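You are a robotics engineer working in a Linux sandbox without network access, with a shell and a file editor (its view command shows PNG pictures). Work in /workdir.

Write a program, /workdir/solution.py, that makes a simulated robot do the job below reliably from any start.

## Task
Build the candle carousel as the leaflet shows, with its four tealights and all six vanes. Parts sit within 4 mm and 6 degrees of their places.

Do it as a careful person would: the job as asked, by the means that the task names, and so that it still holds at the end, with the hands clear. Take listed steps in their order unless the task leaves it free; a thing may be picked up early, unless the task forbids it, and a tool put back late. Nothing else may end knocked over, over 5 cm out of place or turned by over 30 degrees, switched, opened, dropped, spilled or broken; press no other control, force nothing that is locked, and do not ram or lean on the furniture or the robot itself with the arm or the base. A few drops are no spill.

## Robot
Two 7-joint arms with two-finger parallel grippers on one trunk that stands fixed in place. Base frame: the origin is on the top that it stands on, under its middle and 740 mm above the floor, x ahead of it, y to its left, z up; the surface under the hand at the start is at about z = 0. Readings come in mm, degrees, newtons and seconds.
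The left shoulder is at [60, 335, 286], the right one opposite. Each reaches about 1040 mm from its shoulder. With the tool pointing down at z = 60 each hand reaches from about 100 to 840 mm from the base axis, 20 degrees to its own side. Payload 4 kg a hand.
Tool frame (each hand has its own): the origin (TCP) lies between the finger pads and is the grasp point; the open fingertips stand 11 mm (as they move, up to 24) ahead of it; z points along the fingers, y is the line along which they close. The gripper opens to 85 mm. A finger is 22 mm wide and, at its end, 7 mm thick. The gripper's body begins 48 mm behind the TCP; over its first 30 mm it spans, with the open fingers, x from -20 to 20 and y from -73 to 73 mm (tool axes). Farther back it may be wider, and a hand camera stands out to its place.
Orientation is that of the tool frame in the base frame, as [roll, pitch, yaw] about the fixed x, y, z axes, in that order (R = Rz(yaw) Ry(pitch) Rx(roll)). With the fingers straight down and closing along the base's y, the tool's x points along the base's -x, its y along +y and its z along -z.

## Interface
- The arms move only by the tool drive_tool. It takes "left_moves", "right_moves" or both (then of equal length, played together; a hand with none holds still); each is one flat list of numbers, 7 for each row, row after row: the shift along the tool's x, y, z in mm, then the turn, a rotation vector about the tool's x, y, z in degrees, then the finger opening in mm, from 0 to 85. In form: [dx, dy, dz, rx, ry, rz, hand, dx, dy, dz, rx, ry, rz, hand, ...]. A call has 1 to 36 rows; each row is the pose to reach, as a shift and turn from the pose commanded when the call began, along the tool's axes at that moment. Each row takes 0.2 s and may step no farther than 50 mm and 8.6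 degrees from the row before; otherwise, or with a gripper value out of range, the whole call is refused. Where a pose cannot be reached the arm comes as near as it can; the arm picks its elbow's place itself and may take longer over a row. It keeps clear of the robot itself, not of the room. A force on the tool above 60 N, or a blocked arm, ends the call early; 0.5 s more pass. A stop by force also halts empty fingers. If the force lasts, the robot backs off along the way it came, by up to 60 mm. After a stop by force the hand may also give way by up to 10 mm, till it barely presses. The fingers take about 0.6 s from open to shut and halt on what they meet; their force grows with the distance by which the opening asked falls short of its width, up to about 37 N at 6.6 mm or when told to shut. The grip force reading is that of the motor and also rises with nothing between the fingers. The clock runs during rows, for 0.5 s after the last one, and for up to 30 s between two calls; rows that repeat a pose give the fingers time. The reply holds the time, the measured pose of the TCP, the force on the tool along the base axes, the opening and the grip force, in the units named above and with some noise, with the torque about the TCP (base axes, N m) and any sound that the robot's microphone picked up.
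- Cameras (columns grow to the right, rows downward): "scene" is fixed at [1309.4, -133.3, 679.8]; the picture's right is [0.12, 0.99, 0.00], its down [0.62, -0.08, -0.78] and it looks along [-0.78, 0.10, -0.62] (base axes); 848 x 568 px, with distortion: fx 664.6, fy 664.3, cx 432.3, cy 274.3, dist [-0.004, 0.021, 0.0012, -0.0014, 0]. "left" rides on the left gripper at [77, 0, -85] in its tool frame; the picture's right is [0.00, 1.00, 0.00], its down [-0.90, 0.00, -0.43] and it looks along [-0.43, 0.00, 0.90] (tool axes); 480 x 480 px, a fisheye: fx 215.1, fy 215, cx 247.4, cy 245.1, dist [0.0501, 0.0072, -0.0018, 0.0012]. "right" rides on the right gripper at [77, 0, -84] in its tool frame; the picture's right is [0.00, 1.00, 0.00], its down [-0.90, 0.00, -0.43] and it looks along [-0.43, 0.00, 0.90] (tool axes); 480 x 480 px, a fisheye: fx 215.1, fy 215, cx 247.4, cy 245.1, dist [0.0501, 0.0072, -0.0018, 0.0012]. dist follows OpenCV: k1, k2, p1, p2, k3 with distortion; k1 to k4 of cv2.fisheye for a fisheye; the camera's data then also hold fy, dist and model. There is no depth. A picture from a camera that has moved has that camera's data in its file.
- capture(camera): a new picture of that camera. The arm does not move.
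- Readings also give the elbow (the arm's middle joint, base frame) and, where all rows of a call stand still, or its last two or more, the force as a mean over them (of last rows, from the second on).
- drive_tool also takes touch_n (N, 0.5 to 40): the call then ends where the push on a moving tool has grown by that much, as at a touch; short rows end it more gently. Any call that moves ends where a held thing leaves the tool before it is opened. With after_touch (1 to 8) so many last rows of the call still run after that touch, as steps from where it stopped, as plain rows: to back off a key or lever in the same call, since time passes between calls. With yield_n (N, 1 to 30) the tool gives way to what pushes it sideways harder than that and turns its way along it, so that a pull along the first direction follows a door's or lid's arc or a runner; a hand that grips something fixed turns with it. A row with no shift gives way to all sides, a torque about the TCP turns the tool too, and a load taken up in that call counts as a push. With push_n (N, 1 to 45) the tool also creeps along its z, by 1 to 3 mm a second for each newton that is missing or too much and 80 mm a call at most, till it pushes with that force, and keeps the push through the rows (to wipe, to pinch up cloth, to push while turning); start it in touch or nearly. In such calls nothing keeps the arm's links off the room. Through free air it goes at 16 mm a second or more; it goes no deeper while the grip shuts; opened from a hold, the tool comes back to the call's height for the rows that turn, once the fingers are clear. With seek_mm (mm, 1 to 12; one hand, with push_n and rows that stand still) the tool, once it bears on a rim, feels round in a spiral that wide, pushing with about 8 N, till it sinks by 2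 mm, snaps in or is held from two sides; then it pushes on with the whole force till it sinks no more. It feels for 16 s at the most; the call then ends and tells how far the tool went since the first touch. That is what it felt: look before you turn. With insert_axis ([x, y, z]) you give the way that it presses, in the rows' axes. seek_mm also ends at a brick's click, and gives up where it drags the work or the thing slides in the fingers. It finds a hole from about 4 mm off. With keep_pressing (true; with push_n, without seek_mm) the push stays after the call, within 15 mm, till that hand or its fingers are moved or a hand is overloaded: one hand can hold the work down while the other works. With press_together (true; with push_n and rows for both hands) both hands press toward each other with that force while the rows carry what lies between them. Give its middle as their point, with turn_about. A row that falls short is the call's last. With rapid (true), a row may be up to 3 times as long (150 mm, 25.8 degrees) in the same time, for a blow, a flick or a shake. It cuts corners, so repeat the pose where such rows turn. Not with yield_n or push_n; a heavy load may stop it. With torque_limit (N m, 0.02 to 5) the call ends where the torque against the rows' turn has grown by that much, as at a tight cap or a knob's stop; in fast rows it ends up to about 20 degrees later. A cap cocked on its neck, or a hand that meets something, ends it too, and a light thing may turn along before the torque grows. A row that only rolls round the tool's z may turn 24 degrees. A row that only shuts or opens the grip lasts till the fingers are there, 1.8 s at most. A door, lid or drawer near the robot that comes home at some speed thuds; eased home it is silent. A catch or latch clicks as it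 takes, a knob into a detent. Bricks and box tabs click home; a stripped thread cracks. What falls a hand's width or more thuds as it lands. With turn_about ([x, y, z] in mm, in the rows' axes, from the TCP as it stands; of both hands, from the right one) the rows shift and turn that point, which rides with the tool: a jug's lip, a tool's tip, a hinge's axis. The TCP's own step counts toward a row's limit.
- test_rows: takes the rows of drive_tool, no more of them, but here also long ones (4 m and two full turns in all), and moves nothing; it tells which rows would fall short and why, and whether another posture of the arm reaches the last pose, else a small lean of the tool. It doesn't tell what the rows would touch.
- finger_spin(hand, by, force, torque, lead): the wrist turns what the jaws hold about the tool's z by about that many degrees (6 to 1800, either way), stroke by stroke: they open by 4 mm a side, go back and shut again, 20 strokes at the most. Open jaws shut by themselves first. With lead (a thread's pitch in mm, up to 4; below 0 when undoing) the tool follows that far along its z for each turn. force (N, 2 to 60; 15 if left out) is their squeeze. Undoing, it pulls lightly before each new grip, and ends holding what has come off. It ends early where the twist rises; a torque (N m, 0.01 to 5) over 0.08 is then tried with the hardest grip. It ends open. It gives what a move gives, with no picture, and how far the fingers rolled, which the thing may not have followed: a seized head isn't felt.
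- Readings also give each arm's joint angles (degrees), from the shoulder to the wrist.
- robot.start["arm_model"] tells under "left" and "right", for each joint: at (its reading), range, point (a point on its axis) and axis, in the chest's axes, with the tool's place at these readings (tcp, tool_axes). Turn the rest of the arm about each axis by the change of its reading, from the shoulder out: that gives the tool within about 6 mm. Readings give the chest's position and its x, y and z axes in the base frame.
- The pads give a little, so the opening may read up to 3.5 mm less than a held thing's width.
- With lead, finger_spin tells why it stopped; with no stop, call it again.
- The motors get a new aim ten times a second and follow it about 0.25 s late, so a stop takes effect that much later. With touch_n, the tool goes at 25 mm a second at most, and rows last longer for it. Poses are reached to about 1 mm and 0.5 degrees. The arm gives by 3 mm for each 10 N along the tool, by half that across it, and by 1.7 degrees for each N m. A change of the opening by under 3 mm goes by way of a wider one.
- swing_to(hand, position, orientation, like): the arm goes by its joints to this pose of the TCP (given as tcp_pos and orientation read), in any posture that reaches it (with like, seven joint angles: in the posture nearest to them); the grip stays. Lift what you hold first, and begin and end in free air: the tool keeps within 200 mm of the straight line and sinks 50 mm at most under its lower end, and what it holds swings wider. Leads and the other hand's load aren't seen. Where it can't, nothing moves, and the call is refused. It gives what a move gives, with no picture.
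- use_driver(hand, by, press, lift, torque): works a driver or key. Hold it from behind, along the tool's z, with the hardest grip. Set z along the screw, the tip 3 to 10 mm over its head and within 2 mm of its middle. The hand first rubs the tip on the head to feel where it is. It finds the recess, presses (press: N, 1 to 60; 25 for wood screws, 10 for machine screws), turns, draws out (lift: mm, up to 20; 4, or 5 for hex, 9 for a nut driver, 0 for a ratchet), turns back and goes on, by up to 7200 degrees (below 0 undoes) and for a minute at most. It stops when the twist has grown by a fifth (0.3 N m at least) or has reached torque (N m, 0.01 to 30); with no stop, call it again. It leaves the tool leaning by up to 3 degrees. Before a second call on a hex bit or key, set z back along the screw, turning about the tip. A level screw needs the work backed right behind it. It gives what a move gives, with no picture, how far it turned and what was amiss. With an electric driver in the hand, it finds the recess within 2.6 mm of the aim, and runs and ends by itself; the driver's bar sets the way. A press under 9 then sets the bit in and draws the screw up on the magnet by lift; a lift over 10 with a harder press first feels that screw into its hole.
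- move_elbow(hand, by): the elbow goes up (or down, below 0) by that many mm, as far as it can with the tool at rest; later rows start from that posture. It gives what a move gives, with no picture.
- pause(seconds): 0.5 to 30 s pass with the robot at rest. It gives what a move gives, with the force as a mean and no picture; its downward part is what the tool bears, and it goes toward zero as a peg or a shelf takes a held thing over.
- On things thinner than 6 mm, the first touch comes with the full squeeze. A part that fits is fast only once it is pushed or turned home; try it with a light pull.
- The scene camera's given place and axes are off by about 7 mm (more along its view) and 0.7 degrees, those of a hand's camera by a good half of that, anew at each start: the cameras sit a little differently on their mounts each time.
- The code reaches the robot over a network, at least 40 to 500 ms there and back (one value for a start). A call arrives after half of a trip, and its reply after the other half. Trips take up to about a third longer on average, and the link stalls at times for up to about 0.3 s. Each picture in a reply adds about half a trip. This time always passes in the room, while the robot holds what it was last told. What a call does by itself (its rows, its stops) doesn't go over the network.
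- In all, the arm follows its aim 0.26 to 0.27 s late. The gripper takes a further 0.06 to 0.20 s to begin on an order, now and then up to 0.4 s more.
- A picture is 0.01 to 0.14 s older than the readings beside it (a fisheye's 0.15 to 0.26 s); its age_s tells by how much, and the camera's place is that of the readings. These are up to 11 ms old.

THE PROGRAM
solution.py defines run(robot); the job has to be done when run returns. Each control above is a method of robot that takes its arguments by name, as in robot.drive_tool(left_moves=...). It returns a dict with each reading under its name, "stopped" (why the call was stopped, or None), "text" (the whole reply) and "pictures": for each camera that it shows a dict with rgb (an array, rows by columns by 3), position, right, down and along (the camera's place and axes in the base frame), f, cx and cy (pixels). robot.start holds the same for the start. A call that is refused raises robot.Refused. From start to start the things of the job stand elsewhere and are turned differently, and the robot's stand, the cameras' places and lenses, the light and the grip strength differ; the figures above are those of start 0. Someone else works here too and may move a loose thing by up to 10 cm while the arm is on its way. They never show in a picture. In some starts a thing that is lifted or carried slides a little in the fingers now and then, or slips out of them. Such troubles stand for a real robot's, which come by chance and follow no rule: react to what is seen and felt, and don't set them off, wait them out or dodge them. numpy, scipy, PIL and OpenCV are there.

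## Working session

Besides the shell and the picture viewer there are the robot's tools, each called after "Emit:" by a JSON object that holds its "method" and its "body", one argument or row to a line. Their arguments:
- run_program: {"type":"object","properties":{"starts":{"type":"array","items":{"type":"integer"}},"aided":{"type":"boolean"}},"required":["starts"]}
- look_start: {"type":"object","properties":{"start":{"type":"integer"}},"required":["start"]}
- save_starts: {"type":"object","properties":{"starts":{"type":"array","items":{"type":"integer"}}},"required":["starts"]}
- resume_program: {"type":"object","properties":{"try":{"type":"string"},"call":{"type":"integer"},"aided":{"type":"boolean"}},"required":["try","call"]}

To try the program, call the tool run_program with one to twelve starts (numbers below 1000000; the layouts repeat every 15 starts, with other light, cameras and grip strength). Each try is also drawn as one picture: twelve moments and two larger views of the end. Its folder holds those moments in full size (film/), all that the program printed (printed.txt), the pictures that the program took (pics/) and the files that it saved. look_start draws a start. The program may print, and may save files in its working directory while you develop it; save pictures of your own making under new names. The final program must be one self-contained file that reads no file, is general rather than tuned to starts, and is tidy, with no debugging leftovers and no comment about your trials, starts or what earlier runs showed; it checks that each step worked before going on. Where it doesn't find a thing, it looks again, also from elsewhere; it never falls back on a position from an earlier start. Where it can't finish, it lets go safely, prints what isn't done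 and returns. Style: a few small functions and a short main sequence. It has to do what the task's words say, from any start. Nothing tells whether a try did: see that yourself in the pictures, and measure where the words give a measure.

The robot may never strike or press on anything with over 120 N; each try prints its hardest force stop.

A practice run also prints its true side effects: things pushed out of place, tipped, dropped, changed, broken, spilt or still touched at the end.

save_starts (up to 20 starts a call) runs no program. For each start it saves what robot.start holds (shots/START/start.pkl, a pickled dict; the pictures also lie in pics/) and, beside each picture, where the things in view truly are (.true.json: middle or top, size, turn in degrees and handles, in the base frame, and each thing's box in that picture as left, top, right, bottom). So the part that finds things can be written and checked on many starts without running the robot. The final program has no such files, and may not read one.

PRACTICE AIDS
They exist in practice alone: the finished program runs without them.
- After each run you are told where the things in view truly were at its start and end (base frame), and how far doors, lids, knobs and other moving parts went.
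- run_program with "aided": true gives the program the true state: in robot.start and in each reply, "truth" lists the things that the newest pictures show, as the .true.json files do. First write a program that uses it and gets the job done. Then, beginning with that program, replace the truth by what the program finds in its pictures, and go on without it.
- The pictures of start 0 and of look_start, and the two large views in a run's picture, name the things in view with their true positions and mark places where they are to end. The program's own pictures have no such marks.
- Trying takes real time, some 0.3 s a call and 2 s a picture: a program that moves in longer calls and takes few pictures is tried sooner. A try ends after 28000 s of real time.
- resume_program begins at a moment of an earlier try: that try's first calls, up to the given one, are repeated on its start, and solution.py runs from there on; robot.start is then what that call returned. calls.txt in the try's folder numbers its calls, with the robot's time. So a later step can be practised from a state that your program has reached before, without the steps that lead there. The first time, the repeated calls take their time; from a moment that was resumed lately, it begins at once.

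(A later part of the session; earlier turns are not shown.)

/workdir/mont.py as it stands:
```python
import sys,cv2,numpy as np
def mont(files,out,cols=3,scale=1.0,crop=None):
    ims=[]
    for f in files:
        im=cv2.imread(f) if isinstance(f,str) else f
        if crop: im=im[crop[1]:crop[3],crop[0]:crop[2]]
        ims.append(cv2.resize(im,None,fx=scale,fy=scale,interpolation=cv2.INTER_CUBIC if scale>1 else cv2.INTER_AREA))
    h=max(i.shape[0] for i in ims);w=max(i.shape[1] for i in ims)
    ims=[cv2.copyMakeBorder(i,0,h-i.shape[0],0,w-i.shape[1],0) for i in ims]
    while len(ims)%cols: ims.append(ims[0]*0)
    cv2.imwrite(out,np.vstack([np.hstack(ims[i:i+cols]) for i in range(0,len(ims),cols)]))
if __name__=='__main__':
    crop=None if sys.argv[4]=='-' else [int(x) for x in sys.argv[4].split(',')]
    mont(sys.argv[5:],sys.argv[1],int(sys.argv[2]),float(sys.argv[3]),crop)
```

```bash
cd /workdir && cat src/c_vision.py src/d_arm.py
```

```text
# ------------------------------------------------------------------ vision

class Body:
    """A shape at a pose. A fit may move it by about `give`, along and about the axes of `frame`."""

    def __init__(self, shape, T, give=(0,) * 6, frame=None):
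        self.shape, self.T, self.give = shape, T, np.array(give, float)
        self.frame = pose(*T[:3, 3]) if frame is None else frame
        self.support = 0.0

    def moved(self, v):
        return self.frame @ twist(v) @ inv(self.frame) @ self.T


class View:
    """A picture of a fisheye hand camera, with the camera's pose."""

    def __init__(self, picture, hand, mount):
        self.hand, self.lens = hand, picture
        u, _, v = np.linalg.svd(np.array([picture[k] for k in ("right", "down", "along")]).T)
        self.T = pose(*picture["position"])
        self.T[:3, :3] = u @ v
        self.T = self.T @ mount
        self.rgb = np.asarray(picture["rgb"], np.float32)
        self.hsv = cv2.cvtColor(cv2.GaussianBlur(self.rgb, (0, 0), 0.7) / 255, cv2.COLOR_RGB2HSV)
        self.grippers, self.maps = [], {}

    @property
    def eye(self):
        return self.T[:3, 3]

    def project(self, points, T=None):
        T = self.T if T is None else T
        q = (points - T[:3, 3]) @ T[:3, :3]
        r = np.hypot(q[..., 0], q[..., 1]) + 1e-9
        angle = np.arctan2(r, q[..., 2])
        scale = angle * np.polyval([*self.lens["dist"][::-1], 1], np.minimum(angle, 1.4) ** 2) / r
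        return np.stack([self.lens["f"] * scale * q[..., 0] + self.lens["cx"],
                         self.lens["fy"] * scale * q[..., 1] + self.lens["cy"]], -1)

    def inside(self, uv):
        size = np.array(self.rgb.shape[1::-1])
        return norm(uv - size / 2, axis=-1) < size.min() / 2 - 4

    def at(self, image, uv):
        u, v = np.moveaxis(np.rint(uv).astype(int), -1, 0)
        return image[v.clip(0, image.shape[0] - 1), u.clip(0, image.shape[1] - 1)]

    def likeness(self, uv, hue):
        """How well the pixels' colour matches a hue, from 0 to 1."""
        h, s, _ = np.moveaxis(self.at(self.hsv, uv), -1, 0)
        like = np.exp(-(wrap(h - hue) / 13) ** 2) * np.clip(s / 0.12 - 1, 0, 1)
        return np.where(np.isnan(hue), 1, like)

    def grain(self, blur):
        """Per pixel, the direction of the nearest edge as a double-angle vector, up to length 1."""
        if blur not in self.maps:
            image = cv2.GaussianBlur(np.log(self.rgb + 30), (0, 0), 0.6)
            gx, gy = (cv2.Sobel(image, cv2.CV_32F, i, 1 - i, scale=1 / 8) for i in (1, 0))
            xx, yy, xy = (cv2.GaussianBlur((a * b).sum(2), (0, 0), blur)
                          for a, b in ((gx, gx), (gy, gy), (gx, gy)))
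            self.maps[blur] = np.dstack([xx - yy, 2 * xy]) / (xx + yy + 0.004)[..., None]
        return self.maps[blur]

    def samples(self, shape, T, others=()):
        """The visible edge samples of a shape: indices, pixels and outward normals."""
        eye = apply(inv(T), self.eye)
        index = shape.facing(eye)
        index = index[~shape.hides(shape.points[index], eye)]
        if tilt(T) < 8:
            index = index[apply(T, shape.points[index])[:, 2] > shape.holder]
        for other in [*others, *self.grippers]:
            back = inv(other.T)
            index = index[~other.shape.hides(apply(back @ T, shape.points[index]),
                                             apply(back, self.eye))]
        uv, ahead, out = (self.project(apply(T, shape.points[index] + 0.1 * d))
                          for d in (0, shape.along[index], shape.outward[index]))
        normal = unit(ahead - uv)[:, ::-1] * [1, -1]
        normal *= np.where(((out - uv) * normal).sum(1) < 0, -1, 1)[:, None]
        keep = self.inside(uv)
        return index[keep], uv[keep], normal[keep]

    def edges(self, shape, index, uv, normal, reach):
        """For each sample, the best edge along its normal: offset in pixels and quality."""
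        steps = span(reach + 1, 0.25)
        profile = 0
        for side in (-0.8, 0, 0.8):
            q = (uv + side * normal[:, ::-1] * [1, -1])[:, None] + steps[:, None] * normal[:, None]
            profile += cv2.remap(self.rgb, q.astype(np.float32), None, cv2.INTER_CUBIC) / 3
        change, steps = profile[:, 4:] - profile[:, :-4], steps[2:-2]
        rise = np.where(shape.drawn[index, None], np.maximum(change @ [0.7, 0.7, 0.1], 0),
                        norm(change, axis=2))
        contrast = rise / (profile[:, 2:-2].mean(2) + 30)
        within = uv[:, None] + (steps[:, None] - 1.5) * normal[:, None]
        quality = (contrast ** 2 / (contrast ** 2 + 0.1 ** 2)
                   * (0.15 + 0.85 * self.likeness(within, shape.hue[index, None])))
        peak = (rise[:, 1:-1] >= rise[:, :-2]) & (rise[:, 1:-1] > rise[:, 2:])
        best = (peak * (quality * np.exp(-0.7 * (steps / reach) ** 2))[:, 1:-1]).argmax(1) + 1
        rows = np.arange(len(uv))
        a, b, c = (rise[rows, best + k] for k in (-1, 0, 1))
        fine = np.clip(0.5 * (a - c) / np.minimum(a - 2 * b + c, -1e-6), -1, 1)
        return steps[best] + 0.25 * fine, quality[rows, best] * peak[rows, best - 1]


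def match(views, shape, T, shifts, others=(), blur=1.2):
    """How well the shape's edges lie on the pictures' edges, for each shift of the pose."""
    total, count = np.zeros(len(shifts)), 0
    for view in views:
        index, _, normal = view.samples(shape, T, others)
        every = max(1, len(index) // 70)
        index, normal = index[::every], normal[::every]
        uv = view.project(apply(T, shape.points[index]) + shifts[:, None])
        double = np.c_[normal[:, 0] ** 2 - normal[:, 1] ** 2, 2 * normal.prod(1)]
        score = (view.at(view.grain(blur), uv) * double).sum(2).clip(0, 1)
        colour = view.likeness(uv - (1 + blur) * normal, shape.hue[index])
        total += (score * (0.15 + 0.85 * colour)).sum(1) * every
        count += len(index) * every
    return total / (count + 10)


def search(views, body, others=()):
    """Moves the body to the best of a grid of poses within its give."""
    halves = np.where(body.give >= 2, 2 * body.give, 0)
    shifts = grid(*(span(h, 1.6) for h in halves[:3]))
    best = (-1, None)
    for turn in grid(*(span(h, 2) for h in halves[3:])):
        T = body.moved(np.r_[0, 0, 0, turn])
        scores = match(views, body.shape, T, shifts @ body.frame[:3, :3].T, others)
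        scores -= 0.0004 * (norm(shifts, axis=1) + norm(turn))
        if scores.max() > best[0]:
            best = (scores.max(), np.r_[shifts[scores.argmax()], turn])
    body.T = body.moved(best[1])


def refine(views, bodies, others=(), camera_give=None, reaches=(2.5, 2, 1.5, 1.2, 1.2)):
    """Fits the bodies' poses to the edges, and with camera_give also each hand's camera.

    Sets each body's support, the share of its edges that were found. Returns the cameras'
    corrections by hand.
    """
    hands = sorted({view.hand for view in views})
    give = np.concatenate([b.give for b in bodies] + [camera_give or (0,) * 6] * len(hands))
    x = np.zeros((len(bodies) + len(hands), 6))
    starts = [Body(b.shape, b.T, frame=b.frame) for b in bodies]
    cameras = [view.T for view in views]
    for reach in reaches:
        J, misses, weights, found = [], [], [], np.zeros((len(bodies), 2))
        for (view, camera), (i, body) in itertools.product(zip(views, cameras), enumerate(bodies)):
            rest = [b for b in [*bodies, *others] if b is not body]
            index, uv, normal = view.samples(body.shape, body.T, rest)
            if len(index) == 0:
                continue
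            miss, quality = view.edges(body.shape, index, uv, normal, reach)
            found[i] += (np.minimum(1, 2 * quality) * (abs(miss) < 0.9)).sum(), len(index)
            points, j = body.shape.points[index], len(bodies) + hands.index(view.hand)
            rows = np.zeros((len(index), *x.shape))
            for k, step in enumerate(0.01 * np.eye(6)):
                by_body = view.project(apply(starts[i].moved(x[i] + step), points))
                by_camera = view.project(apply(body.T, points), camera @ twist(x[j] + step))
                rows[:, i, k], rows[:, j, k] = (100 * ((q - uv) * normal).sum(1)
                                                for q in (by_body, by_camera))
            J.append(rows.reshape(len(index), -1) * give)
            misses.append(miss)
            weights.append(quality)
        if not J:
            break
        J, miss, quality = np.vstack(J), np.concatenate(misses), np.concatenate(weights)
        known, step = x.ravel() / np.maximum(give, 1e-9), np.zeros(len(give))
        for _ in range(6):
            w = quality / (1 + ((miss - J @ step) / (0.35 * reach)) ** 2) ** 2
            step = np.linalg.solve(J.T * w @ J + np.eye(len(give)), J.T @ (w * miss) - known)
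        x += (step * give).reshape(x.shape)
        for body, start, v, (good, seen) in zip(bodies, starts, x, found):
            body.T, body.support = start.moved(v), good / (seen + 3)
        for view, camera in zip(views, cameras):
            view.T = camera @ twist(x[len(bodies) + hands.index(view.hand)])
    return {hand: twist(v) for hand, v in zip(hands, x[len(bodies):])}


def track(views, body, give, others=(), camera_give=None):
    """A new body, fitted near the pose of the old one."""
    seen = Body(body.shape, body.T, give)
    search(views, seen, others)
    refine(views, [seen], others, camera_give)
    return seen


def find(views, shape, rests, centre, radius, others=(), count=1, least=0.55):
    """Searches round a point for a shape in any of its resting poses, turned any way.

    Returns up to count fitted bodies that stand apart, the best supported first.
    """
    guesses = []
    for rest in rests:
        period = shape.period if tilt(rest) < 45 else 360
        probe = apply(rest, shape.probe)
        spots = grid(span(radius, 4), span(radius, 4), [probe[2]])
        spots = spots[norm(spots[:, :2], axis=1) <= radius] + [*centre[:2], 0]
        shown = [v.likeness(uv, shape.main_hue) * v.inside(uv)
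                 for v in views for uv in [v.project(spots)]]
        spots = spots[np.max(shown, axis=0) > 0.4]
        _, cells = np.unique(spots[:, :2] // 90, axis=0, return_inverse=True)
        for cell, yaw in itertools.product(np.unique(cells), range(0, period or 1, 5)):
            group = spots[cells == cell]
            middle = group.mean(0)
            T = pose(*middle, yaw) @ pose(*-probe) @ rest
            scores = match(views, shape, T, group - middle, others, blur=1.8)
            guesses += [(scores[i], shifted(T, group[i] - middle))
                        for i in np.argsort(-scores)[:6 * count]]
    found, tried = [], [apply(b.T, shape.probe) for b in others if b.shape is shape]
    for _, T in sorted(guesses, key=lambda guess: -guess[0]):
        if len(found) >= 2 * count + 4:
            break
        if all(norm(apply(T, shape.probe) - other) > 20 for other in tried):
            tried.append(apply(T, shape.probe))
            body = Body(shape, T, resting(shape, T), pose(*tried[-1]))
            search(views, body, others)
            refine(views, [body], others)
            found.append(body)
    kept = []
    for body in sorted(found, key=lambda b: -b.support):
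        if body.support >= least and all(apart(body, other) > 20 for other in kept):
            kept.append(body)
    return kept[:count]


def resting(shape, T, by=3, up=1):
    """The give of a thing that lies on a level surface."""
    return by, by, up, 0.3, 0.3, by if shape.period or tilt(T) > 45 else 0


def apart(a, b):
    return norm(apply(a.T, a.shape.probe) - apply(b.T, b.shape.probe))


# ------------------------------------------------------------------ arms

DOWN = pose(yaw=180, roll=180)    # fingers down, the camera looking along +x
UPPER_ARM, FOREARM, WRIST = 421, 314, 310    # the last is from the wrist to the TCP
NEAREST, FARTHEST, MOST_BEND = 268, 720, 106    # limits of the wrist: from the shoulder, in degrees


def hand_pose(point, heading, lean=0, roll=0):
    """A tool pose. With a negative lean the wrist tips over toward the camera's side."""
    return pose(*point, heading, lean, roll) @ DOWN


def hand_angles(T):
    return Rotation.from_matrix((T @ DOWN)[:3, :3]).as_euler("ZYX", degrees=True)


class Trouble(Exception):
    """A step did not work out."""


class Dropped(Trouble):
    """The hand lost what it held."""


class Arm:
    def __init__(self, robot, name, readings):
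        self.robot, self.name, self.readings = robot, name, readings
        self.side = 1 if name == "left" else -1
        self.shoulder = np.array(robot.start["arm_model"][name]["point"][1]) + readings["chest position"]
        self.goal, self.opening, self.mount = self.T, min(85, self.width), np.eye(4)
        self.heading = self.unwound(self.T)[0]
        self.other = self.load = self.stand = None    # the load's pose is in the tool's frame

    @property
    def T(self):
        return pose(*self.readings[self.name + "_tcp_pos"],
                    *self.readings[self.name + "_orientation"][::-1])

    @property
    def width(self):
        return self.readings[self.name + "_grip_width"]

    @property
    def force(self):
        return np.array(self.readings[self.name + "_contact_force"])

    def body(self, with_camera=True):
        return Body(gripper(round(self.width), with_camera), self.T)

    def elbow(self, T):
        """The highest place that the elbow can take with the tool at this pose."""
        line = apply(T, (0, 0, -WRIST)) - self.shoulder
        along = min(UPPER_ARM, (UPPER_ARM ** 2 - FOREARM ** 2 + line @ line) / (2 * norm(line)))
        up = unit(np.cross(np.cross(line, (0, 0, 1)), line))
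        return self.shoulder + along * unit(line) + np.sqrt(UPPER_ARM ** 2 - along ** 2) * up

    def strain(self, T):
        """How far the pose lies outside of what the arm reaches at ease with its elbow up."""
        wrist = apply(T, (0, 0, -WRIST))
        line = wrist - self.shoulder
        bend = np.degrees(np.arccos(np.clip(unit(wrist - self.elbow(T)) @ T[:3, 2], -1, 1)))
        return max(0, norm(line) - FARTHEST, NEAREST - norm(line), 0.2 * (170 - norm(line[:2])),
                   3 * (bend - MOST_BEND), 15 - bend)

    def raise_elbow(self):
        if self.readings[self.name + "_elbow"][2] < self.elbow(self.T)[2] - 30:
            self.readings.update(self.robot.move_elbow(hand=self.name, by=400))

    def unwound(self, T):
        """The heading within the one turn that the wrist allows, and its room to the stops."""
        ahead = bearing(apply(T, (0, 0, -WRIST)) - self.shoulder) - 12 * self.side
        turn = self.side * (hand_angles(T)[0] - ahead) % 360
        return ahead + self.side * turn, min(turn, 360 - turn)

    def drive(self, poses, **options):
        """Runs through the poses. Returns why the robot stopped early, or None."""
        for first in range(0, len(poses), 20):
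            part = poses[first:first + 20]
            rows = [float(v) for T in part for v in (*untwist(inv(self.goal) @ T), self.opening)]
            reply = self.robot.drive_tool(**{self.name + "_moves": rows}, **options)
            self.readings.update(reply)
            if self.load and self.opening == 0 and self.width < GRASPS[self.load.shape].width - 4:
                self.goal = self.T
                raise Dropped(f"the {self.load.shape.name} slipped out of the fingers")
            if reply["stopped"]:
                way = unit(part[-1][:3, 3] - self.goal[:3, 3])
                on_line = shifted(self.goal, way * (way @ (self.T - self.goal)[:3, 3]))
                straight = norm((on_line - self.T)[:3, 3]) < 4 and norm(untwist(inv(on_line) @ self.T)[3:]) < 2
                self.goal = on_line if straight else self.T
                return reply["stopped"]
            self.goal = part[-1]
        if self.misses(self.goal):
            self.goal = self.T
        return None

    def way(self, start, T, heading, step=48):
        """Poses from one pose on to another, turning the way that the wrist allows.

        Takes the unwound heading at the start and also returns that at the end.
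        """
        a, b = (np.r_[P[:3, 3], hand_angles(P)] for P in (start, T))
        a[3] = heading + wrap(a[3] - heading)
        b[3], room = self.unwound(T)
        if room < 20:
            beyond = b[3] + 360 * np.sign(self.unwound(T @ pose(yaw=180))[0] - b[3])
            b[3] = min(b[3], beyond, key=lambda h: abs(h - a[3]))
        count = int(max(norm(b[:3] - a[:3]) / step, norm(b[3:] - a[3:]) / 8)) + 1
        return [hand_pose(v[:3], *v[3:]) for v in np.linspace(a, b, count + 1)[1:]], b[3]

    def go(self, *targets, step=48):
        """Moves through the targets in free air, elbow up, and eases into the last."""
        poses, heading = [self.goal], self.heading
        for T in targets:
            more, heading = self.way(poses[-1], T, heading, step)
            poses += more
        last, ease = poses[-1], untwist(inv(poses[-1]) @ poses[-2])
        poses = poses[1:-1] + [last @ twist(ease * k) for k in (0.25, 0.05, 0)]
        for part in np.array_split(poses, len(poses) // 16 + 1):
            stopped = self.drive(part)
            if stopped or self.misses(part[-1]):
                self.goal, self.heading = self.T, self.unwound(self.T)[0]
                raise Trouble(f"the {self.name} hand did not get there ({stopped or 'out of reach'})")
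            self.raise_elbow()
        self.heading = heading

    def misses(self, T):
        error = untwist(inv(T) @ self.T)
        return norm(error[:3]) > 12 or norm(error[3:]) > 5

    def shift(self, by, step=10, **options):
        """A straight move from the commanded pose."""
        count = int(norm(by) / step) + 1
        return self.drive([shifted(self.goal, np.multiply(by, (i + 1) / count))
                           for i in range(count)], **options)

    def aim(self, T, point=(0, 0, 0), within=0.6, tries=4):
        """Nudges the tool till a point that rides with it is where the pose T would have it.

        Each move ends a little off at random, so only part of an error is corrected.
        Returns False where it met something.
        """
        goal = T
        for _ in range(tries):
            move = untwist(inv(self.goal) @ goal)
            count = int(max(norm(move[:3]) / 4, norm(move[3:]) / 2)) + 1
            if self.drive([self.goal @ twist(move * (i + 1) / count) for i in range(count)], touch_n=4):
                return False
            error = apply(T, point) - apply(self.T, point)
            if norm(error[:2]) < within and abs(error[2]) < max(1, within):
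                break
            goal = shifted(goal, error * (0.7 if norm(error) > 2.5 else 0.4))
        return True

    def grip(self, opening):
        self.opening = float(np.clip(opening, 0, 85))
        self.drive([self.goal])

    def look(self):
        picture = self.robot.capture(camera=self.name)["pictures"][self.name]
        view = View(picture, self.name, self.mount)
        view.grippers = [self.body(False), self.other.body()]
        return view


def viewpoint(target, heading, distance, lean=0, off_axis=0):
    """The tool pose whose camera sees the target from that far, off_axis toward the fingers."""
    angle = np.radians(25.5 + off_axis)
    seen = np.array([77, 0, -85]) + distance * np.array([-np.sin(angle), 0, np.cos(angle)])
    return hand_pose(target, heading, lean) @ pose(*-seen)
```

```bash
cd /workdir && cat src/e_work.py src/z_debug.py dev.py
```

```text
# ------------------------------------------------------------------ the bench

Grasp = collections.namedtuple("Grasp", "point floor width margin headings")
GRASPS = {    # middle of the contact, lowest height of the fingers, width there, gap of each finger
    TEALIGHT: Grasp((0, 0, 12), 6.5, 38, 8, None),
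    POST: Grasp((0, 0, 114), 98, 14, 10, None),
    SPINDLE: Grasp((0, 0, 150), 131, 6, 12, None),
    BRIDGE: Grasp((0, 0, 6), -2, 22, 10, (0, 180)),
    HUB: Grasp((0, 0, 12), 5, 60, 9, range(30, 390, 60)),
    VANE: Grasp((13, 0, 19), 13.5, 7, 5, (0,)),
}
RESTS = {TEALIGHT: pose(z=MAT), POST: pose(z=MAT), SPINDLE: pose(z=MAT + 2),
         BRIDGE: pose(z=MAT + 12), HUB: pose(z=MAT), VANE: pose(z=MAT + 2.8, pitch=3)}
COUNTS = {HUB: 1, BRIDGE: 1, SPINDLE: 1, POST: 2, TEALIGHT: 4, VANE: 6}
CAMERA_PLAY = (0.4, 0.4, 0.4, 0.05, 0.05, 0.05)
CLEAR = 230    # a height above all loose parts


class Bench:
    """The two arms and what is known of the things on the table."""

    def __init__(self, robot):
        readings = dict(robot.start)
        self.left, self.right = Arm(robot, "left", readings), Arm(robot, "right", readings)
        self.left.other, self.right.other = self.right, self.left
        self.base, self.loose, self.fitted = None, [], []

    def without(self, *bodies):
        return [b for b in [self.base, *self.loose, *self.fitted] if b and b not in bodies]

    def all(self, shape):
        return [b for b in self.fitted if b.shape is shape]

    def move(self, body, T):
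        """Gives a body a new pose; what rides on it goes along."""
        riders = self.fitted if body is self.base else self.all(VANE) if body.shape is HUB else []
        for rider in riders:
            rider.T = T @ inv(body.T) @ rider.T
        body.T = T

    def points(self, *ignored):
        return np.vstack([np.zeros((0, 3))] + [apply(b.T, b.shape.points[::5])
                                               for b in self.without(*ignored)])

    def obstacles(self, arm, *ignored):
        """Points on everything that this hand must not meet."""
        columns = [circle(50, z, *xy) for z in range(0, 330, 30)
                   for xy in ((0, 0), self.left.shoulder[:2], self.right.shoulder[:2])]
        other = arm.other.body()
        return np.vstack([*columns, self.points(*ignored), apply(other.T, other.shape.points[::8])])


def clearance(T, opening, obstacles):
    near = obstacles[norm(obstacles - apply(T, (0, 0, -100)), axis=1) < 260]
    return gripper(round(opening)).distance(apply(inv(T), near)) if len(near) else 100


def raised(bench, arm, line, least):
    """The poses of a way, lifted over what stands near it: up first, down last."""
    hand = arm.body().shape.points[::12]
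    if arm.load:
        hand = np.vstack([hand, apply(arm.load.T, arm.load.shape.points[::4])])
    needs = np.full(len(line), float(least))
    for body in bench.without():
        points = apply(body.T, body.shape.points)
        middle = (points.max(0) + points.min(0))[:2] / 2
        radius = norm(points[:, :2] - middle, axis=1).max() + (45 if body in bench.loose else 90)
        for i, P in enumerate(line):
            over = apply(P, hand)
            floor = np.where(norm(over[:, :2] - middle, axis=1) < radius, points[:, 2].max(), MAT)
            needs[i] = max(needs[i], P[2, 3] + (floor + 18 - over[:, 2]).max())
    heights = np.minimum(np.maximum.accumulate(needs), np.maximum.accumulate(needs[::-1])[::-1])
    return [shifted(P, (0, 0, max(0, z - P[2, 3]))) for P, z in zip(line, heights)]


def travel(bench, arm, T, least=0):
    """Goes to the pose over all that stands on the way, and feels its way down at the end."""
    lines, start = [], arm.goal
    for share in (None, 0.5, 0.2, 0.8, 0, 1):    # where on the way the hand turns
        line, heading = [start], arm.heading
        middle = start[:3, 3] + (share or 0) * (T - start)[:3, 3]
        for P in [shifted(Q, middle - Q[:3, 3]) for Q in (start, T) if share is not None] + [T]:
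            more, heading = arm.way(line[-1], P, heading, 40)
            line += more
        lines.append(raised(bench, arm, line, least))
    line = min(lines, key=lambda line: max(map(arm.strain, line)) + 0.1 * len(line))
    arm.go(*line)
    if line[-1][2, 3] > T[2, 3] + 1 and arm.shift((T - arm.goal)[:3, 3], touch_n=5):
        arm.shift((0, 0, 20))
        raise Trouble(f"the {arm.name} hand met something on its way down")
    arm.raise_elbow()


# ------------------------------------------------------------------ finding things

def lookouts(bench, arm, point):
    """Tool poses that show the table round a point, each from another side."""
    back = bearing(arm.shoulder - point)
    for heading in back + np.array([-40, 40, 0, -90, 90, -135, 135]):
        for lean, distance in itertools.product((20, 5, 35, -10), (300, 340, 380)):
            T = viewpoint(point, heading, distance, lean, -14)
            if (T[2, 3] > CLEAR and arm.strain(T) == 0
                    and clearance(T, 85, bench.obstacles(arm)) > 40):
                yield T
                break


def scan(bench, arm, shapes, point, radius):
    """Looks round a point, from more and more sides, till all loose parts of these shapes are found."""
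    views, point = [], np.array([*point[:2], 20])
    bench.loose = [b for b in bench.loose if b.shape not in shapes]
    missing = lambda shape: COUNTS[shape] - sum(b.shape is shape for b in bench.without())
    arm.opening = 85
    for T in lookouts(bench, arm, point):
        travel(bench, arm, T, CLEAR)
        views.append(arm.look())
        for shape in filter(missing, shapes if len(views) > 1 else ()):
            found = find(views[-2:], shape, [RESTS[shape]], point, radius, bench.without(), missing(shape))
            note("scan", views[-2:], found, bench.without())
            bench.loose += found
        if not any(map(missing, shapes)):
            return


def find_base(bench, arm, point, radius):
    for T in lookouts(bench, arm, point):
        travel(bench, arm, T, CLEAR + 100 * bool(bench.fitted))
        for base in find([arm.look()], BASE, [pose()], point, radius, bench.loose, least=0.65):
            return base
    raise Trouble("the base is not to be seen")


def calibrate(bench, arm):
    """Finds how the camera really sits on the hand, from views of the base all round."""
    views, seen, base = [], [], bench.base
    for turn, distance, lean in ((20, 210, 20), (110, 250, 0), (200, 200, 25), (285, 230, -10)):
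        T = viewpoint(apply(base.T, (0, 0, 25)), arm.side * turn, distance, lean)
        if views:
            arm.go(T)
        else:
            travel(bench, arm, T, 120)
        views.append(arm.look())
        seen.append(track(views[-1:], base, (6, 6, 3, 0, 0, 2)).T[:3, 3])
    A = np.vstack([np.c_[np.eye(3), -view.T[:3, :3]] for view in views] + [0.3 * np.eye(6)[2:3]])
    guess = np.linalg.lstsq(A, np.r_[np.concatenate(seen), 0], rcond=None)[0]
    for view in views:
        view.T = view.T @ pose(*guess[3:])
    body = Body(BASE, shifted(base.T, guess[:3] - base.T[:3, 3]), (3, 3, 1, 0.1, 0.1, 3))
    rest = refine(views, [body], camera_give=(3, 3, 3, 0.5, 0.5, 0.5), reaches=(3, 2.5, 2, 1.5, 1.2, 1.2))
    note("calibrate " + ppose(pose(*guess[3:]) @ rest[arm.name]), views, [body])
    if body.support > 0.8:
        arm.mount, base.T = arm.mount @ pose(*guess[3:]) @ rest[arm.name], body.T
    return body.support > 0.8


def survey(bench):
    """Finds the base, calibrates both hand cameras on it and finds the parts."""
    left, right = bench.left, bench.right
    right.go(shifted(right.goal, (0, 0, max(0, 335 - right.goal[2, 3]))), hand_pose((640, -260, 290), -60))
    bench.base = find_base(bench, left, np.array([480, 0, 20]), 220)
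    for arm, shapes, side in ((left, (HUB, BRIDGE, SPINDLE, POST), (250, 220)),
                              (right, (TEALIGHT, VANE), (700, -220))):
        for _ in range(3):
            if calibrate(bench, arm):
                break
            bench.base = find_base(bench, arm, bench.base.T[:3, 3], 150)
        else:
            raise Trouble(f"the {arm.name} camera cannot be calibrated")
        scan(bench, arm, shapes, side, 260)


def watch(bench, arm, height):
    """Parks the idle hand beside the base, its camera on the axis at that height."""
    line, target = bearing(bench.base.T[:3, 0]), apply(bench.base.T, (0, 0, height))
    wanted = 95 if arm is bench.left else -50

    def stand(azimuth, lean):
        return viewpoint(target, azimuth + 180, 275, lean, 16)

    def cost(choice):
        in_line = max(0, 22 - abs(wrap(choice[0] - line, 180)))
        return abs(choice[0] - wanted) + 2 * choice[1] + 10 * arm.strain(stand(*choice)) + 4 * in_line

    arm.stand, lean = min(itertools.product(wanted + span(35, 5), range(-25, 5, 5)), key=cost)
    T, arm.opening = stand(arm.stand, lean), 85
    if arm.misses(T):
        travel(bench, arm, T)


# ------------------------------------------------------------------ picking

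def grasp_pose(part, heading, lean):
    grasp = GRASPS[part.shape]
    slope = np.radians(abs(lean))
    sink = (grasp.point[2] - grasp.floor - 11 * np.sin(slope)) / np.cos(slope)
    return hand_pose(apply(part.T, grasp.point), heading, lean) @ pose(z=sink - fingertip(grasp.width))


def choose_grasp(bench, arm, part):
    """The heading and lean with which the arm reaches the part best and clear of the rest."""
    grasp, obstacles = GRASPS[part.shape], bench.obstacles(arm, part)
    yaw = bearing(part.T[:3, 0])
    headings = range(0, 360, 15) if grasp.headings is None else [yaw + h for h in grasp.headings]

    def cost(choice):
        T = grasp_pose(part, *choice)
        room = clearance(T, grasp.width + 2 * grasp.margin, obstacles)
        return (abs(choice[1]) + 4 * arm.strain(T) + 2 * arm.strain(shifted(T, (0, 0, 45)))
                + 3 * max(0, 30 - arm.unwound(T)[1]) + 2 * max(0, 20 - room) + 30 * max(0, 4 - room)
                + 0.02 * abs(arm.unwound(T)[0] - arm.heading))

    return min(itertools.product(headings, range(0, -45, -5)), key=cost)


def pick(bench, arm, part):
    """Looks at the part from close by and takes it up."""
    grasp = GRASPS[part.shape]
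    heading, lean = choose_grasp(bench, arm, part)
    offset = heading - bearing(part.T[:3, 0])
    rise = apply(part.T, part.shape.points)[:, 2].max() + 25 - apply(part.T, (0, 0, grasp.floor))[2]
    arm.opening = grasp.width + 2 * grasp.margin
    travel(bench, arm, shifted(grasp_pose(part, heading, lean), (0, 0, rise)))
    views = [arm.look()]
    seen = track(views, part, resting(part.shape, part.T, 3, 0.3), bench.without(part))
    note("pre-grasp", views, [seen], bench.without(part), part.T)
    if seen.support < 0.5:
        raise Trouble(f"the {part.shape.name} is not where it was")
    part.T = seen.T
    T = grasp_pose(part, heading if grasp.headings is None else bearing(part.T[:3, 0]) + offset, lean)
    if not (arm.aim(shifted(T, (0, 0, rise - 15)), within=2) and arm.aim(T, within=0.9)):
        raise Trouble(f"the fingers met something beside the {part.shape.name}")
    held = inv(arm.T) @ part.T
    held[1, 3] -= apply(held, grasp.point)[1]
    arm.grip(0)
    if abs(arm.width - grasp.width) > 3:
        raise Trouble(f"the fingers missed the {part.shape.name}")
    bench.loose.remove(part)
    arm.load = Body(part.shape, held)
    arm.shift((0, 0, 30), step=6)


def fetch(bench, arm, shape):
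    for _ in range(4):
        part = max((b for b in bench.loose if b.shape is shape),
                   key=lambda b: norm(b.T[:3, 3] - arm.shoulder))
        try:
            return pick(bench, arm, part)
        except Trouble as trouble:
            print(trouble)
            arm.load = None
            arm.grip(GRASPS[shape].width + 2 * GRASPS[shape].margin)
            scan(bench, arm, [shape], part.T[:3, 3], 260)
    raise Trouble(f"no {shape.name} could be taken up")


# ------------------------------------------------------------------ fitting

GIVES = {    # how far a fitted part may have moved since it was last seen
    BASE: (2, 2, 0.3, 0.05, 0.05, 2), TEALIGHT: (1, 1, 1, 0.3, 0.3, 0), POST: (0.3, 0.3, 1, 1, 1, 0),
    SPINDLE: (0.3, 0.3, 1, 2, 2, 0), BRIDGE: (1, 1, 1.9, 1, 1, 1), HUB: (1, 1, 1.9, 1, 1, 15),
    VANE: (0.5, 0.5, 1.9, 2, 2, 3),
}


def sight(bench, arm, targets=()):
    """Looks with both cameras at the held part, the base and the targets, and updates their poses."""
    views, shape = [arm.look(), arm.other.look()], arm.load.shape
    pivot = arm.T @ pose(*apply(arm.load.T, GRASPS[shape].point))
    part = Body(shape, arm.T @ arm.load.T, (3, 0.4, 3, 0.3, 0.1 if shape is TEALIGHT else 4, 0.3), pivot)
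    known = [bench.base, *targets]
    bodies, others = [Body(b.shape, b.T, GIVES[b.shape]) for b in known], bench.without(*known)
    for body in [*bodies, part]:
        search(views, body, [b for b in [part, *bodies, *others] if b is not body])
    refine(views, [part, *bodies], others, CAMERA_PLAY)
    note("sight", views, [part, *bodies], others, arm.T @ arm.load.T)
    for body, seen in zip(known, bodies):
        bench.move(body, seen.T)
    arm.load.T = inv(arm.T) @ part.T


def choose_turn(bench, arm, place, turns):
    """The turn about the place's axis that suits the arm, the room and the other camera."""
    obstacles, grasp = bench.obstacles(arm), GRASPS[arm.load.shape]

    def cost(turn):
        T = place(turn) @ inv(arm.load.T)
        room = clearance(shifted(T, (0, 0, 15)), grasp.width + 2 * grasp.margin, obstacles)
        across = abs(wrap(hand_angles(T)[0] - arm.other.stand - 90, 180))
        return (0.3 * across + 4 * arm.strain(shifted(T, (0, 0, 40))) + 3 * max(0, 30 - arm.unwound(T)[1])
                + 2 * max(0, 20 - room) + 0.03 * abs(arm.unwound(T)[0] - arm.heading))

    return min(turns, key=cost)


def lower(arm, T, force, beyond=3):
    """Goes down from over the pose T till it meets something. Returns how far above T it is."""
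    arm.shift((0, 0, T[2, 3] - beyond - arm.goal[2, 3]), step=1.5, touch_n=force)
    return arm.T[2, 3] - T[2, 3]


def hover(arm, place, depth, aside=(0, 0, 0)):
    """The tool pose that holds the part over its place, or beside that to leave it in view."""
    return shifted(place @ pose(*aside) @ inv(arm.load.T), (0, 0, depth + 10))


def insert(bench, arm, place, depth, targets=(), aside=(0, 0, 0), press=0, until=None):
    """Sets the held part into its place, which it enters `depth` before it is home."""
    home = lambda: place() @ inv(arm.load.T)
    for attempt in range(6):
        sight(bench, arm, targets)
        tip = arm.load.T[:3, 3]
        if any(aside):
            arm.go(hover(arm, place(), depth))
        if not arm.aim(shifted(home(), (0, 0, depth + 2.5)), tip, 0.5, 6):
            note("touched in aim")
        note("aimed, off %s" % (apply(arm.T, tip) - apply(home(), tip)).round(1))
        short = lower(arm, home(), 2.5, 3 if until is None else -until)
        note("short %.1f, off %s" % (short, (apply(arm.T, tip) - apply(home(), tip)).round(1)))
        if short < depth - 4:
            if press:
                note("pressed short %.1f" % lower(arm, home(), press, 10))
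            return
        arm.shift((0, 0, depth + 10 - short))
        arm.go(hover(arm, place(), depth, aside))
    raise Trouble(f"the {arm.load.shape.name} does not go in")


def release(bench, arm):
    shape, grasp = arm.load.shape, GRASPS[arm.load.shape]
    part, arm.load = Body(shape, arm.T @ arm.load.T), None
    arm.grip(grasp.width + 2 * grasp.margin)
    top = apply(part.T, shape.points)[:, 2].max()
    arm.shift((0, 0, top + 30 - apply(part.T, (0, 0, grasp.floor))[2]), step=8)
    views = [arm.look(), arm.other.look()]
    seen = track(views, part, np.maximum(GIVES[shape], (1, 1, 1, 0, 0, 0)), bench.without(), CAMERA_PLAY)
    note("released", views, [seen], bench.without(), part.T)
    bench.fitted.append(seen)


def fit(bench, arm, shape, place, depth, height, turns=range(0, 360, 10), then=None, **options):
    watch(bench, arm.other, height)
    fetch(bench, arm, shape)
    turn = choose_turn(bench, arm, place, turns)
    travel(bench, arm, hover(arm, place(turn), depth, options.get("aside", (0, 0, 0))))
    insert(bench, arm, lambda: place(turn), depth, **options)
    if then: then(turn)
    release(bench, arm)


def run(robot):
    bench = Bench(robot)
    left, right = bench.left, bench.right
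    on_base = lambda *point: lambda turn: bench.base.T @ pose(*point, turn)
    survey(bench)
    for ring in RINGS[len(bench.all(TEALIGHT)):]:
        fit(bench, right, TEALIGHT, on_base(*ring, 20), 5, 50)
    for x in (-SPAN, SPAN)[len(bench.all(POST)):]:
        fit(bench, left, POST, on_base(x, 0, 20), 15, 100, press=15)
    if not bench.all(SPINDLE):
        fit(bench, left, SPINDLE, on_base(0, 0, 22), 20, 110)
    posts, (spindle,) = bench.all(POST), bench.all(SPINDLE)
    def on_posts(turn):
        a, b = (apply(p.T, (0, 0, 140)) for p in posts)
        return pose(*(a + b)[:2] / 2, 148, bearing(b - a) + turn)
    def on_rod(turn):
        return shifted(on_posts(turn), (apply(spindle.T, (0, 0, 170)) - on_posts(turn)[:3, 3]) * [1, 1, 0])
    if not bench.all(BRIDGE):
        fit(bench, left, BRIDGE, on_rod, 44, 160, (0, 180), targets=[*posts, spindle], aside=(0, 40, 0), until=22,
            then=lambda turn: insert(bench, left, lambda: on_posts(turn), 15, posts, press=15))
    if not bench.all(HUB):
        fit(bench, left, HUB, lambda turn: pose(*apply(spindle.T, (0, 0, 150)), turn), 20, 170, targets=[spindle, *bench.all(BRIDGE)], aside=(0, 0, 22), press=15)
    hub, = bench.all(HUB)
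    on_hub = lambda turn: hub.T @ pose(yaw=turn) @ pose(SLOT, 0, 8)
    while len(bench.all(VANE)) < 6:
        free = [t for t in range(0, 360, 60) if all(norm((on_hub(t) - v.T)[:3, 3]) > 8 for v in bench.all(VANE))]
        fit(bench, right, VANE, on_hub, 14, 200, free, targets=[hub], press=6)


# ---- practice hooks
import pickle, time, base64
np.set_printoptions(suppress=True, precision=2, linewidth=200)
_S = {'n': 0, 'truth': None, 't0': time.time(), 't': 0, 'calls': 0}
_SHAPES = {s.name: s for s in (BASE, POST, TEALIGHT, SPINDLE, BRIDGE, HUB, VANE)}
def ppose(T): return '(%.1f %.1f %.1f | %.1f %.1f %.1f)' % (*T[:3, 3], *Rotation.from_matrix(T[:3, :3]).as_euler('ZYX', degrees=True))
def _true(b):
    c = apply(b.T, (b.shape.points.min(0) + b.shape.points.max(0)) / 2)
    same = [t for t in _S['truth'] or [] if t['name'].endswith(b.shape.name)]
    if not same: return ''
    t = min(same, key=lambda t: norm(np.array(t['centre']) - c))
    return ' TRUE d%s y%d t%d' % ((np.array(t['centre']) - c).round(1), t['yaw'], t['tilt'])
def note(text, views=None, bodies=(), others=(), before=None):
    line = '## %s' % text
    if views:
        _S['n'] += 1
        line += ' [n%d]' % _S['n']
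        def lens(v):
            d = dict(v.lens); d['rgb'] = cv2.imencode('.png', np.asarray(d['rgb'], np.uint8))[1]; return d
        pickle.dump({'text': text, 'before': before, 'views': [(lens(v), v.hand, v.T, [(g.shape.args, g.T) for g in v.grippers]) for v in views],
                     'bodies': [(b.shape.name, b.T, b.give, b.frame) for b in bodies], 'others': [(b.shape.name, b.T) for b in others], 'truth': _S['truth']}, open('n%03d.pkl' % _S['n'], 'wb'))
    for b in bodies:
        line += ' | %s %s s%.2f' % (b.shape.name, ppose(b.T), b.support) + (_true(b) if views else '')
    if before is not None: line += ' was ' + ppose(before)
    print(line)
_gripper = gripper
def gripper(*a):
    s = _gripper(*a); s.args = a
    return s
class _Spy:
    def __init__(s, robot):
        s.robot, s.start, s.Refused = robot, dict(robot.start), robot.Refused
        if _RESUME: s.start.setdefault('arm_model', _RESUME['arm_model'])
        _S['arm_model'] = s.start['arm_model']
    def __getattr__(s, name):
        def call(**kw):
            _S['calls'] += 1
            r = getattr(s.robot, name)(**kw)
            if r.get('truth'): _S['truth'] = r['truth']
            if name == 'drive_tool':
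                h = 'left' if 'left_moves' in kw else 'right'; m = kw[h + '_moves']
                extra = {k: v for k, v in r.items() if not k.startswith(('left', 'right', 'chest', 'stopped in row')) and k not in ('t', 'text', 'stopped', 'truth', 'pictures')}
                stop = (r['stopped'] or '').replace('the force on the tool changed by as much as was asked', 'TOUCH').replace("; the commanded pose now lies on the row's line, as far along as the tool got", '').replace(' (%s hand)' % h, '').replace('stopped in ', '')
                print('  c%d t%.0f/%.0f %s n%d d%s p%s o%s F%s w%.1f j%d,%d e%d %s %s %s' % (_S['calls'], r['t'], time.time() - _S['t0'], h[0], len(m) // 7, np.round(m[-7:-4], 1), np.array(r[h + '_tcp_pos']), hand_angles(pose(0, 0, 0, *r[h + '_orientation'][::-1])).round(1), np.array(r[h + '_contact_force']), r[h + '_grip_width'], r[h + '_joint angles'][5], r[h + '_joint angles'][6], r[h + '_elbow'][2], ','.join('%s=%s' % (k, np.round(v, 2)) for k, v in kw.items() if 'moves' not in k), stop, extra or ''))
            if name == 'move_elbow': print('  ELBOW', kw, r[kw['hand'] + '_elbow'])
            return r
        return call
class _P(pickle.Pickler):
    def persistent_id(s, o):
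        if isinstance(o, Shape): return o.name
        if isinstance(o, _Spy): return 'robot'
        if isinstance(o, (Body, Arm, Bench)): return None
def _dump(o):
    if isinstance(o, Body): return ('Body', id(o), {k: _dump(v) for k, v in vars(o).items()})
    if isinstance(o, Shape): return ('Shape', o.name)
    if isinstance(o, list): return [_dump(v) for v in o]
    if isinstance(o, dict): return {k: _dump(v) for k, v in o.items()}
    return o
def _load(o, memo):
    if isinstance(o, tuple) and len(o) and isinstance(o[0], str) and o[0] == 'Body':
        if o[1] not in memo:
            b = memo[o[1]] = Body(BASE, np.eye(4)); vars(b).update({k: _load(v, memo) for k, v in o[2].items()})
        return memo[o[1]]
    if isinstance(o, tuple) and len(o) and isinstance(o[0], str) and o[0] == 'Shape': return _SHAPES[o[1]]
    if isinstance(o, list): return [_load(v, memo) for v in o]
    if isinstance(o, dict): return {k: _load(v, memo) for k, v in o.items()}
    return o
def checkpoint(bench):
    bench.left.robot.pause(seconds=0.5)
    state = {'calls': _S['calls'], 'n': _S['n'], 'arm_model': _S['arm_model'],
             'bench': _dump({k: v for k, v in vars(bench).items() if not isinstance(v, (Arm, _Spy))}),
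             'arms': [{k: v for k, v in vars(a).items() if k not in ('robot', 'readings', 'other')} for a in (bench.left, bench.right)]}
    pickle.dump(state, open('ck%04d.pkl' % _S['calls'], 'wb'))
    print('## CHECKPOINT call %d: %s' % (_S['calls'], ' '.join(b.shape.name for b in bench.fitted)))
_survey = survey
def survey(bench):
    if not _RESUME:
        _survey(bench)
        return checkpoint(bench)
    vars(bench).update(_load(_RESUME['bench'], {}))
    for a, d in zip((bench.left, bench.right), _RESUME['arms']): vars(a).update(d)
    _S['calls'], _S['n'] = _RESUME['calls'], _RESUME['n']
_fit = fit
def fit(bench, *a, **k):
    r = _fit(bench, *a, **k)
    checkpoint(bench)
    return r
_run = run
def run(robot):
    _run(_Spy(robot))
    print('real time %.0f' % (time.time() - _S['t0']))
# loads the program's pieces for offline work
import glob,pickle,cv2,numpy as np
for f in sorted(glob.glob('/workdir/src/[a-y]_*.py')): exec(compile(open(f).read(),f,'exec'))
from mont import mont
np.set_printoptions(suppress=True,precision=2,linewidth=160)
def ppose(T): return '(%.2f %.2f %.2f | %.1f %.1f %.1f)'%(*T[:3,3],*Rotation.from_matrix(T[:3,:3]).as_euler('ZYX',degrees=True))
def overlay(view,bodies,others=(),sc=4,pad=10,size=None):
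    pts=[]
    for b in bodies:
        i,uv,n=view.samples(b.shape,b.T,[o for o in [*bodies,*others] if o is not b])
        if len(i):
            m,q=view.edges(b.shape,i,uv,n,1.2);pts+=list(zip(uv,np.minimum(1,2*q)*(abs(m)<.9)))
    uv=np.array([p for p,_ in pts]) if pts else np.array([[0,0],[479,479]])
    x0,y0=np.maximum(uv.min(0)-pad,0).astype(int);x1,y1=np.minimum(uv.max(0)+pad,480).astype(int)
    if size: sc=size/max(x1-x0,y1-y0)
    im=cv2.resize(view.rgb[y0:y1,x0:x1,::-1].astype(np.uint8),None,fx=sc,fy=sc,interpolation=cv2.INTER_CUBIC)
    im=(255*(im/255.)**0.8).astype(np.uint8)
    for (u,v),q in pts: cv2.circle(im,(int(round((u-x0+.5)*sc-.5)),int(round((v-y0+.5)*sc-.5))),1,(0,255,0) if q>.5 else (255,0,255),-1)
    return im

SHAPES={s.name:s for s in (BASE,POST,TEALIGHT,SPINDLE,BRIDGE,HUB,VANE)}
def load(run,n):
    f=glob.glob('/workdir/runs/%s/n%03d.pkl'%('%03d_*'%run if isinstance(run,int) else run,n))[0]
    d=pickle.load(open(f,'rb'));views=[]
    for lens,hand,T,gr in d['views']:
        if lens['rgb'].ndim<3: lens['rgb']=cv2.imdecode(lens['rgb'],1)
        v=View(lens,hand,np.eye(4));v.T=T;v.grippers=[Body(gripper(*a),G) for a,G in gr];views.append(v)
    d['views']=views
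    d['bodies']=[Body(SHAPES[n],T,g,f) for n,T,g,f in d['bodies']]
    d['others']=[Body(SHAPES[n],T) for n,T in d['others']]
    return d
def tile(ims,cols,out):
    h=max(i.shape[0] for i in ims);w=max(i.shape[1] for i in ims)
    rows=-(-len(ims)//cols);M=np.zeros((rows*h,cols*w,3),np.uint8)
    for k,i in enumerate(ims): M[k//cols*h:k//cols*h+i.shape[0],k%cols*w:k%cols*w+i.shape[1]]=i
    cv2.imwrite(out,M)
def show(run,ns,out='v/a.png',size=500,which=slice(0,1),cols=None):
    ims=[]
    for n in ns:
        d=load(run,n)
        for v in d['views']:
            sel=d['bodies'][which]
            ims.append(overlay(v,sel,d['others']+[b for b in d['bodies'] if b not in sel],size=size,pad=16))
    tile(ims,cols or min(len(ims),3),out)
```

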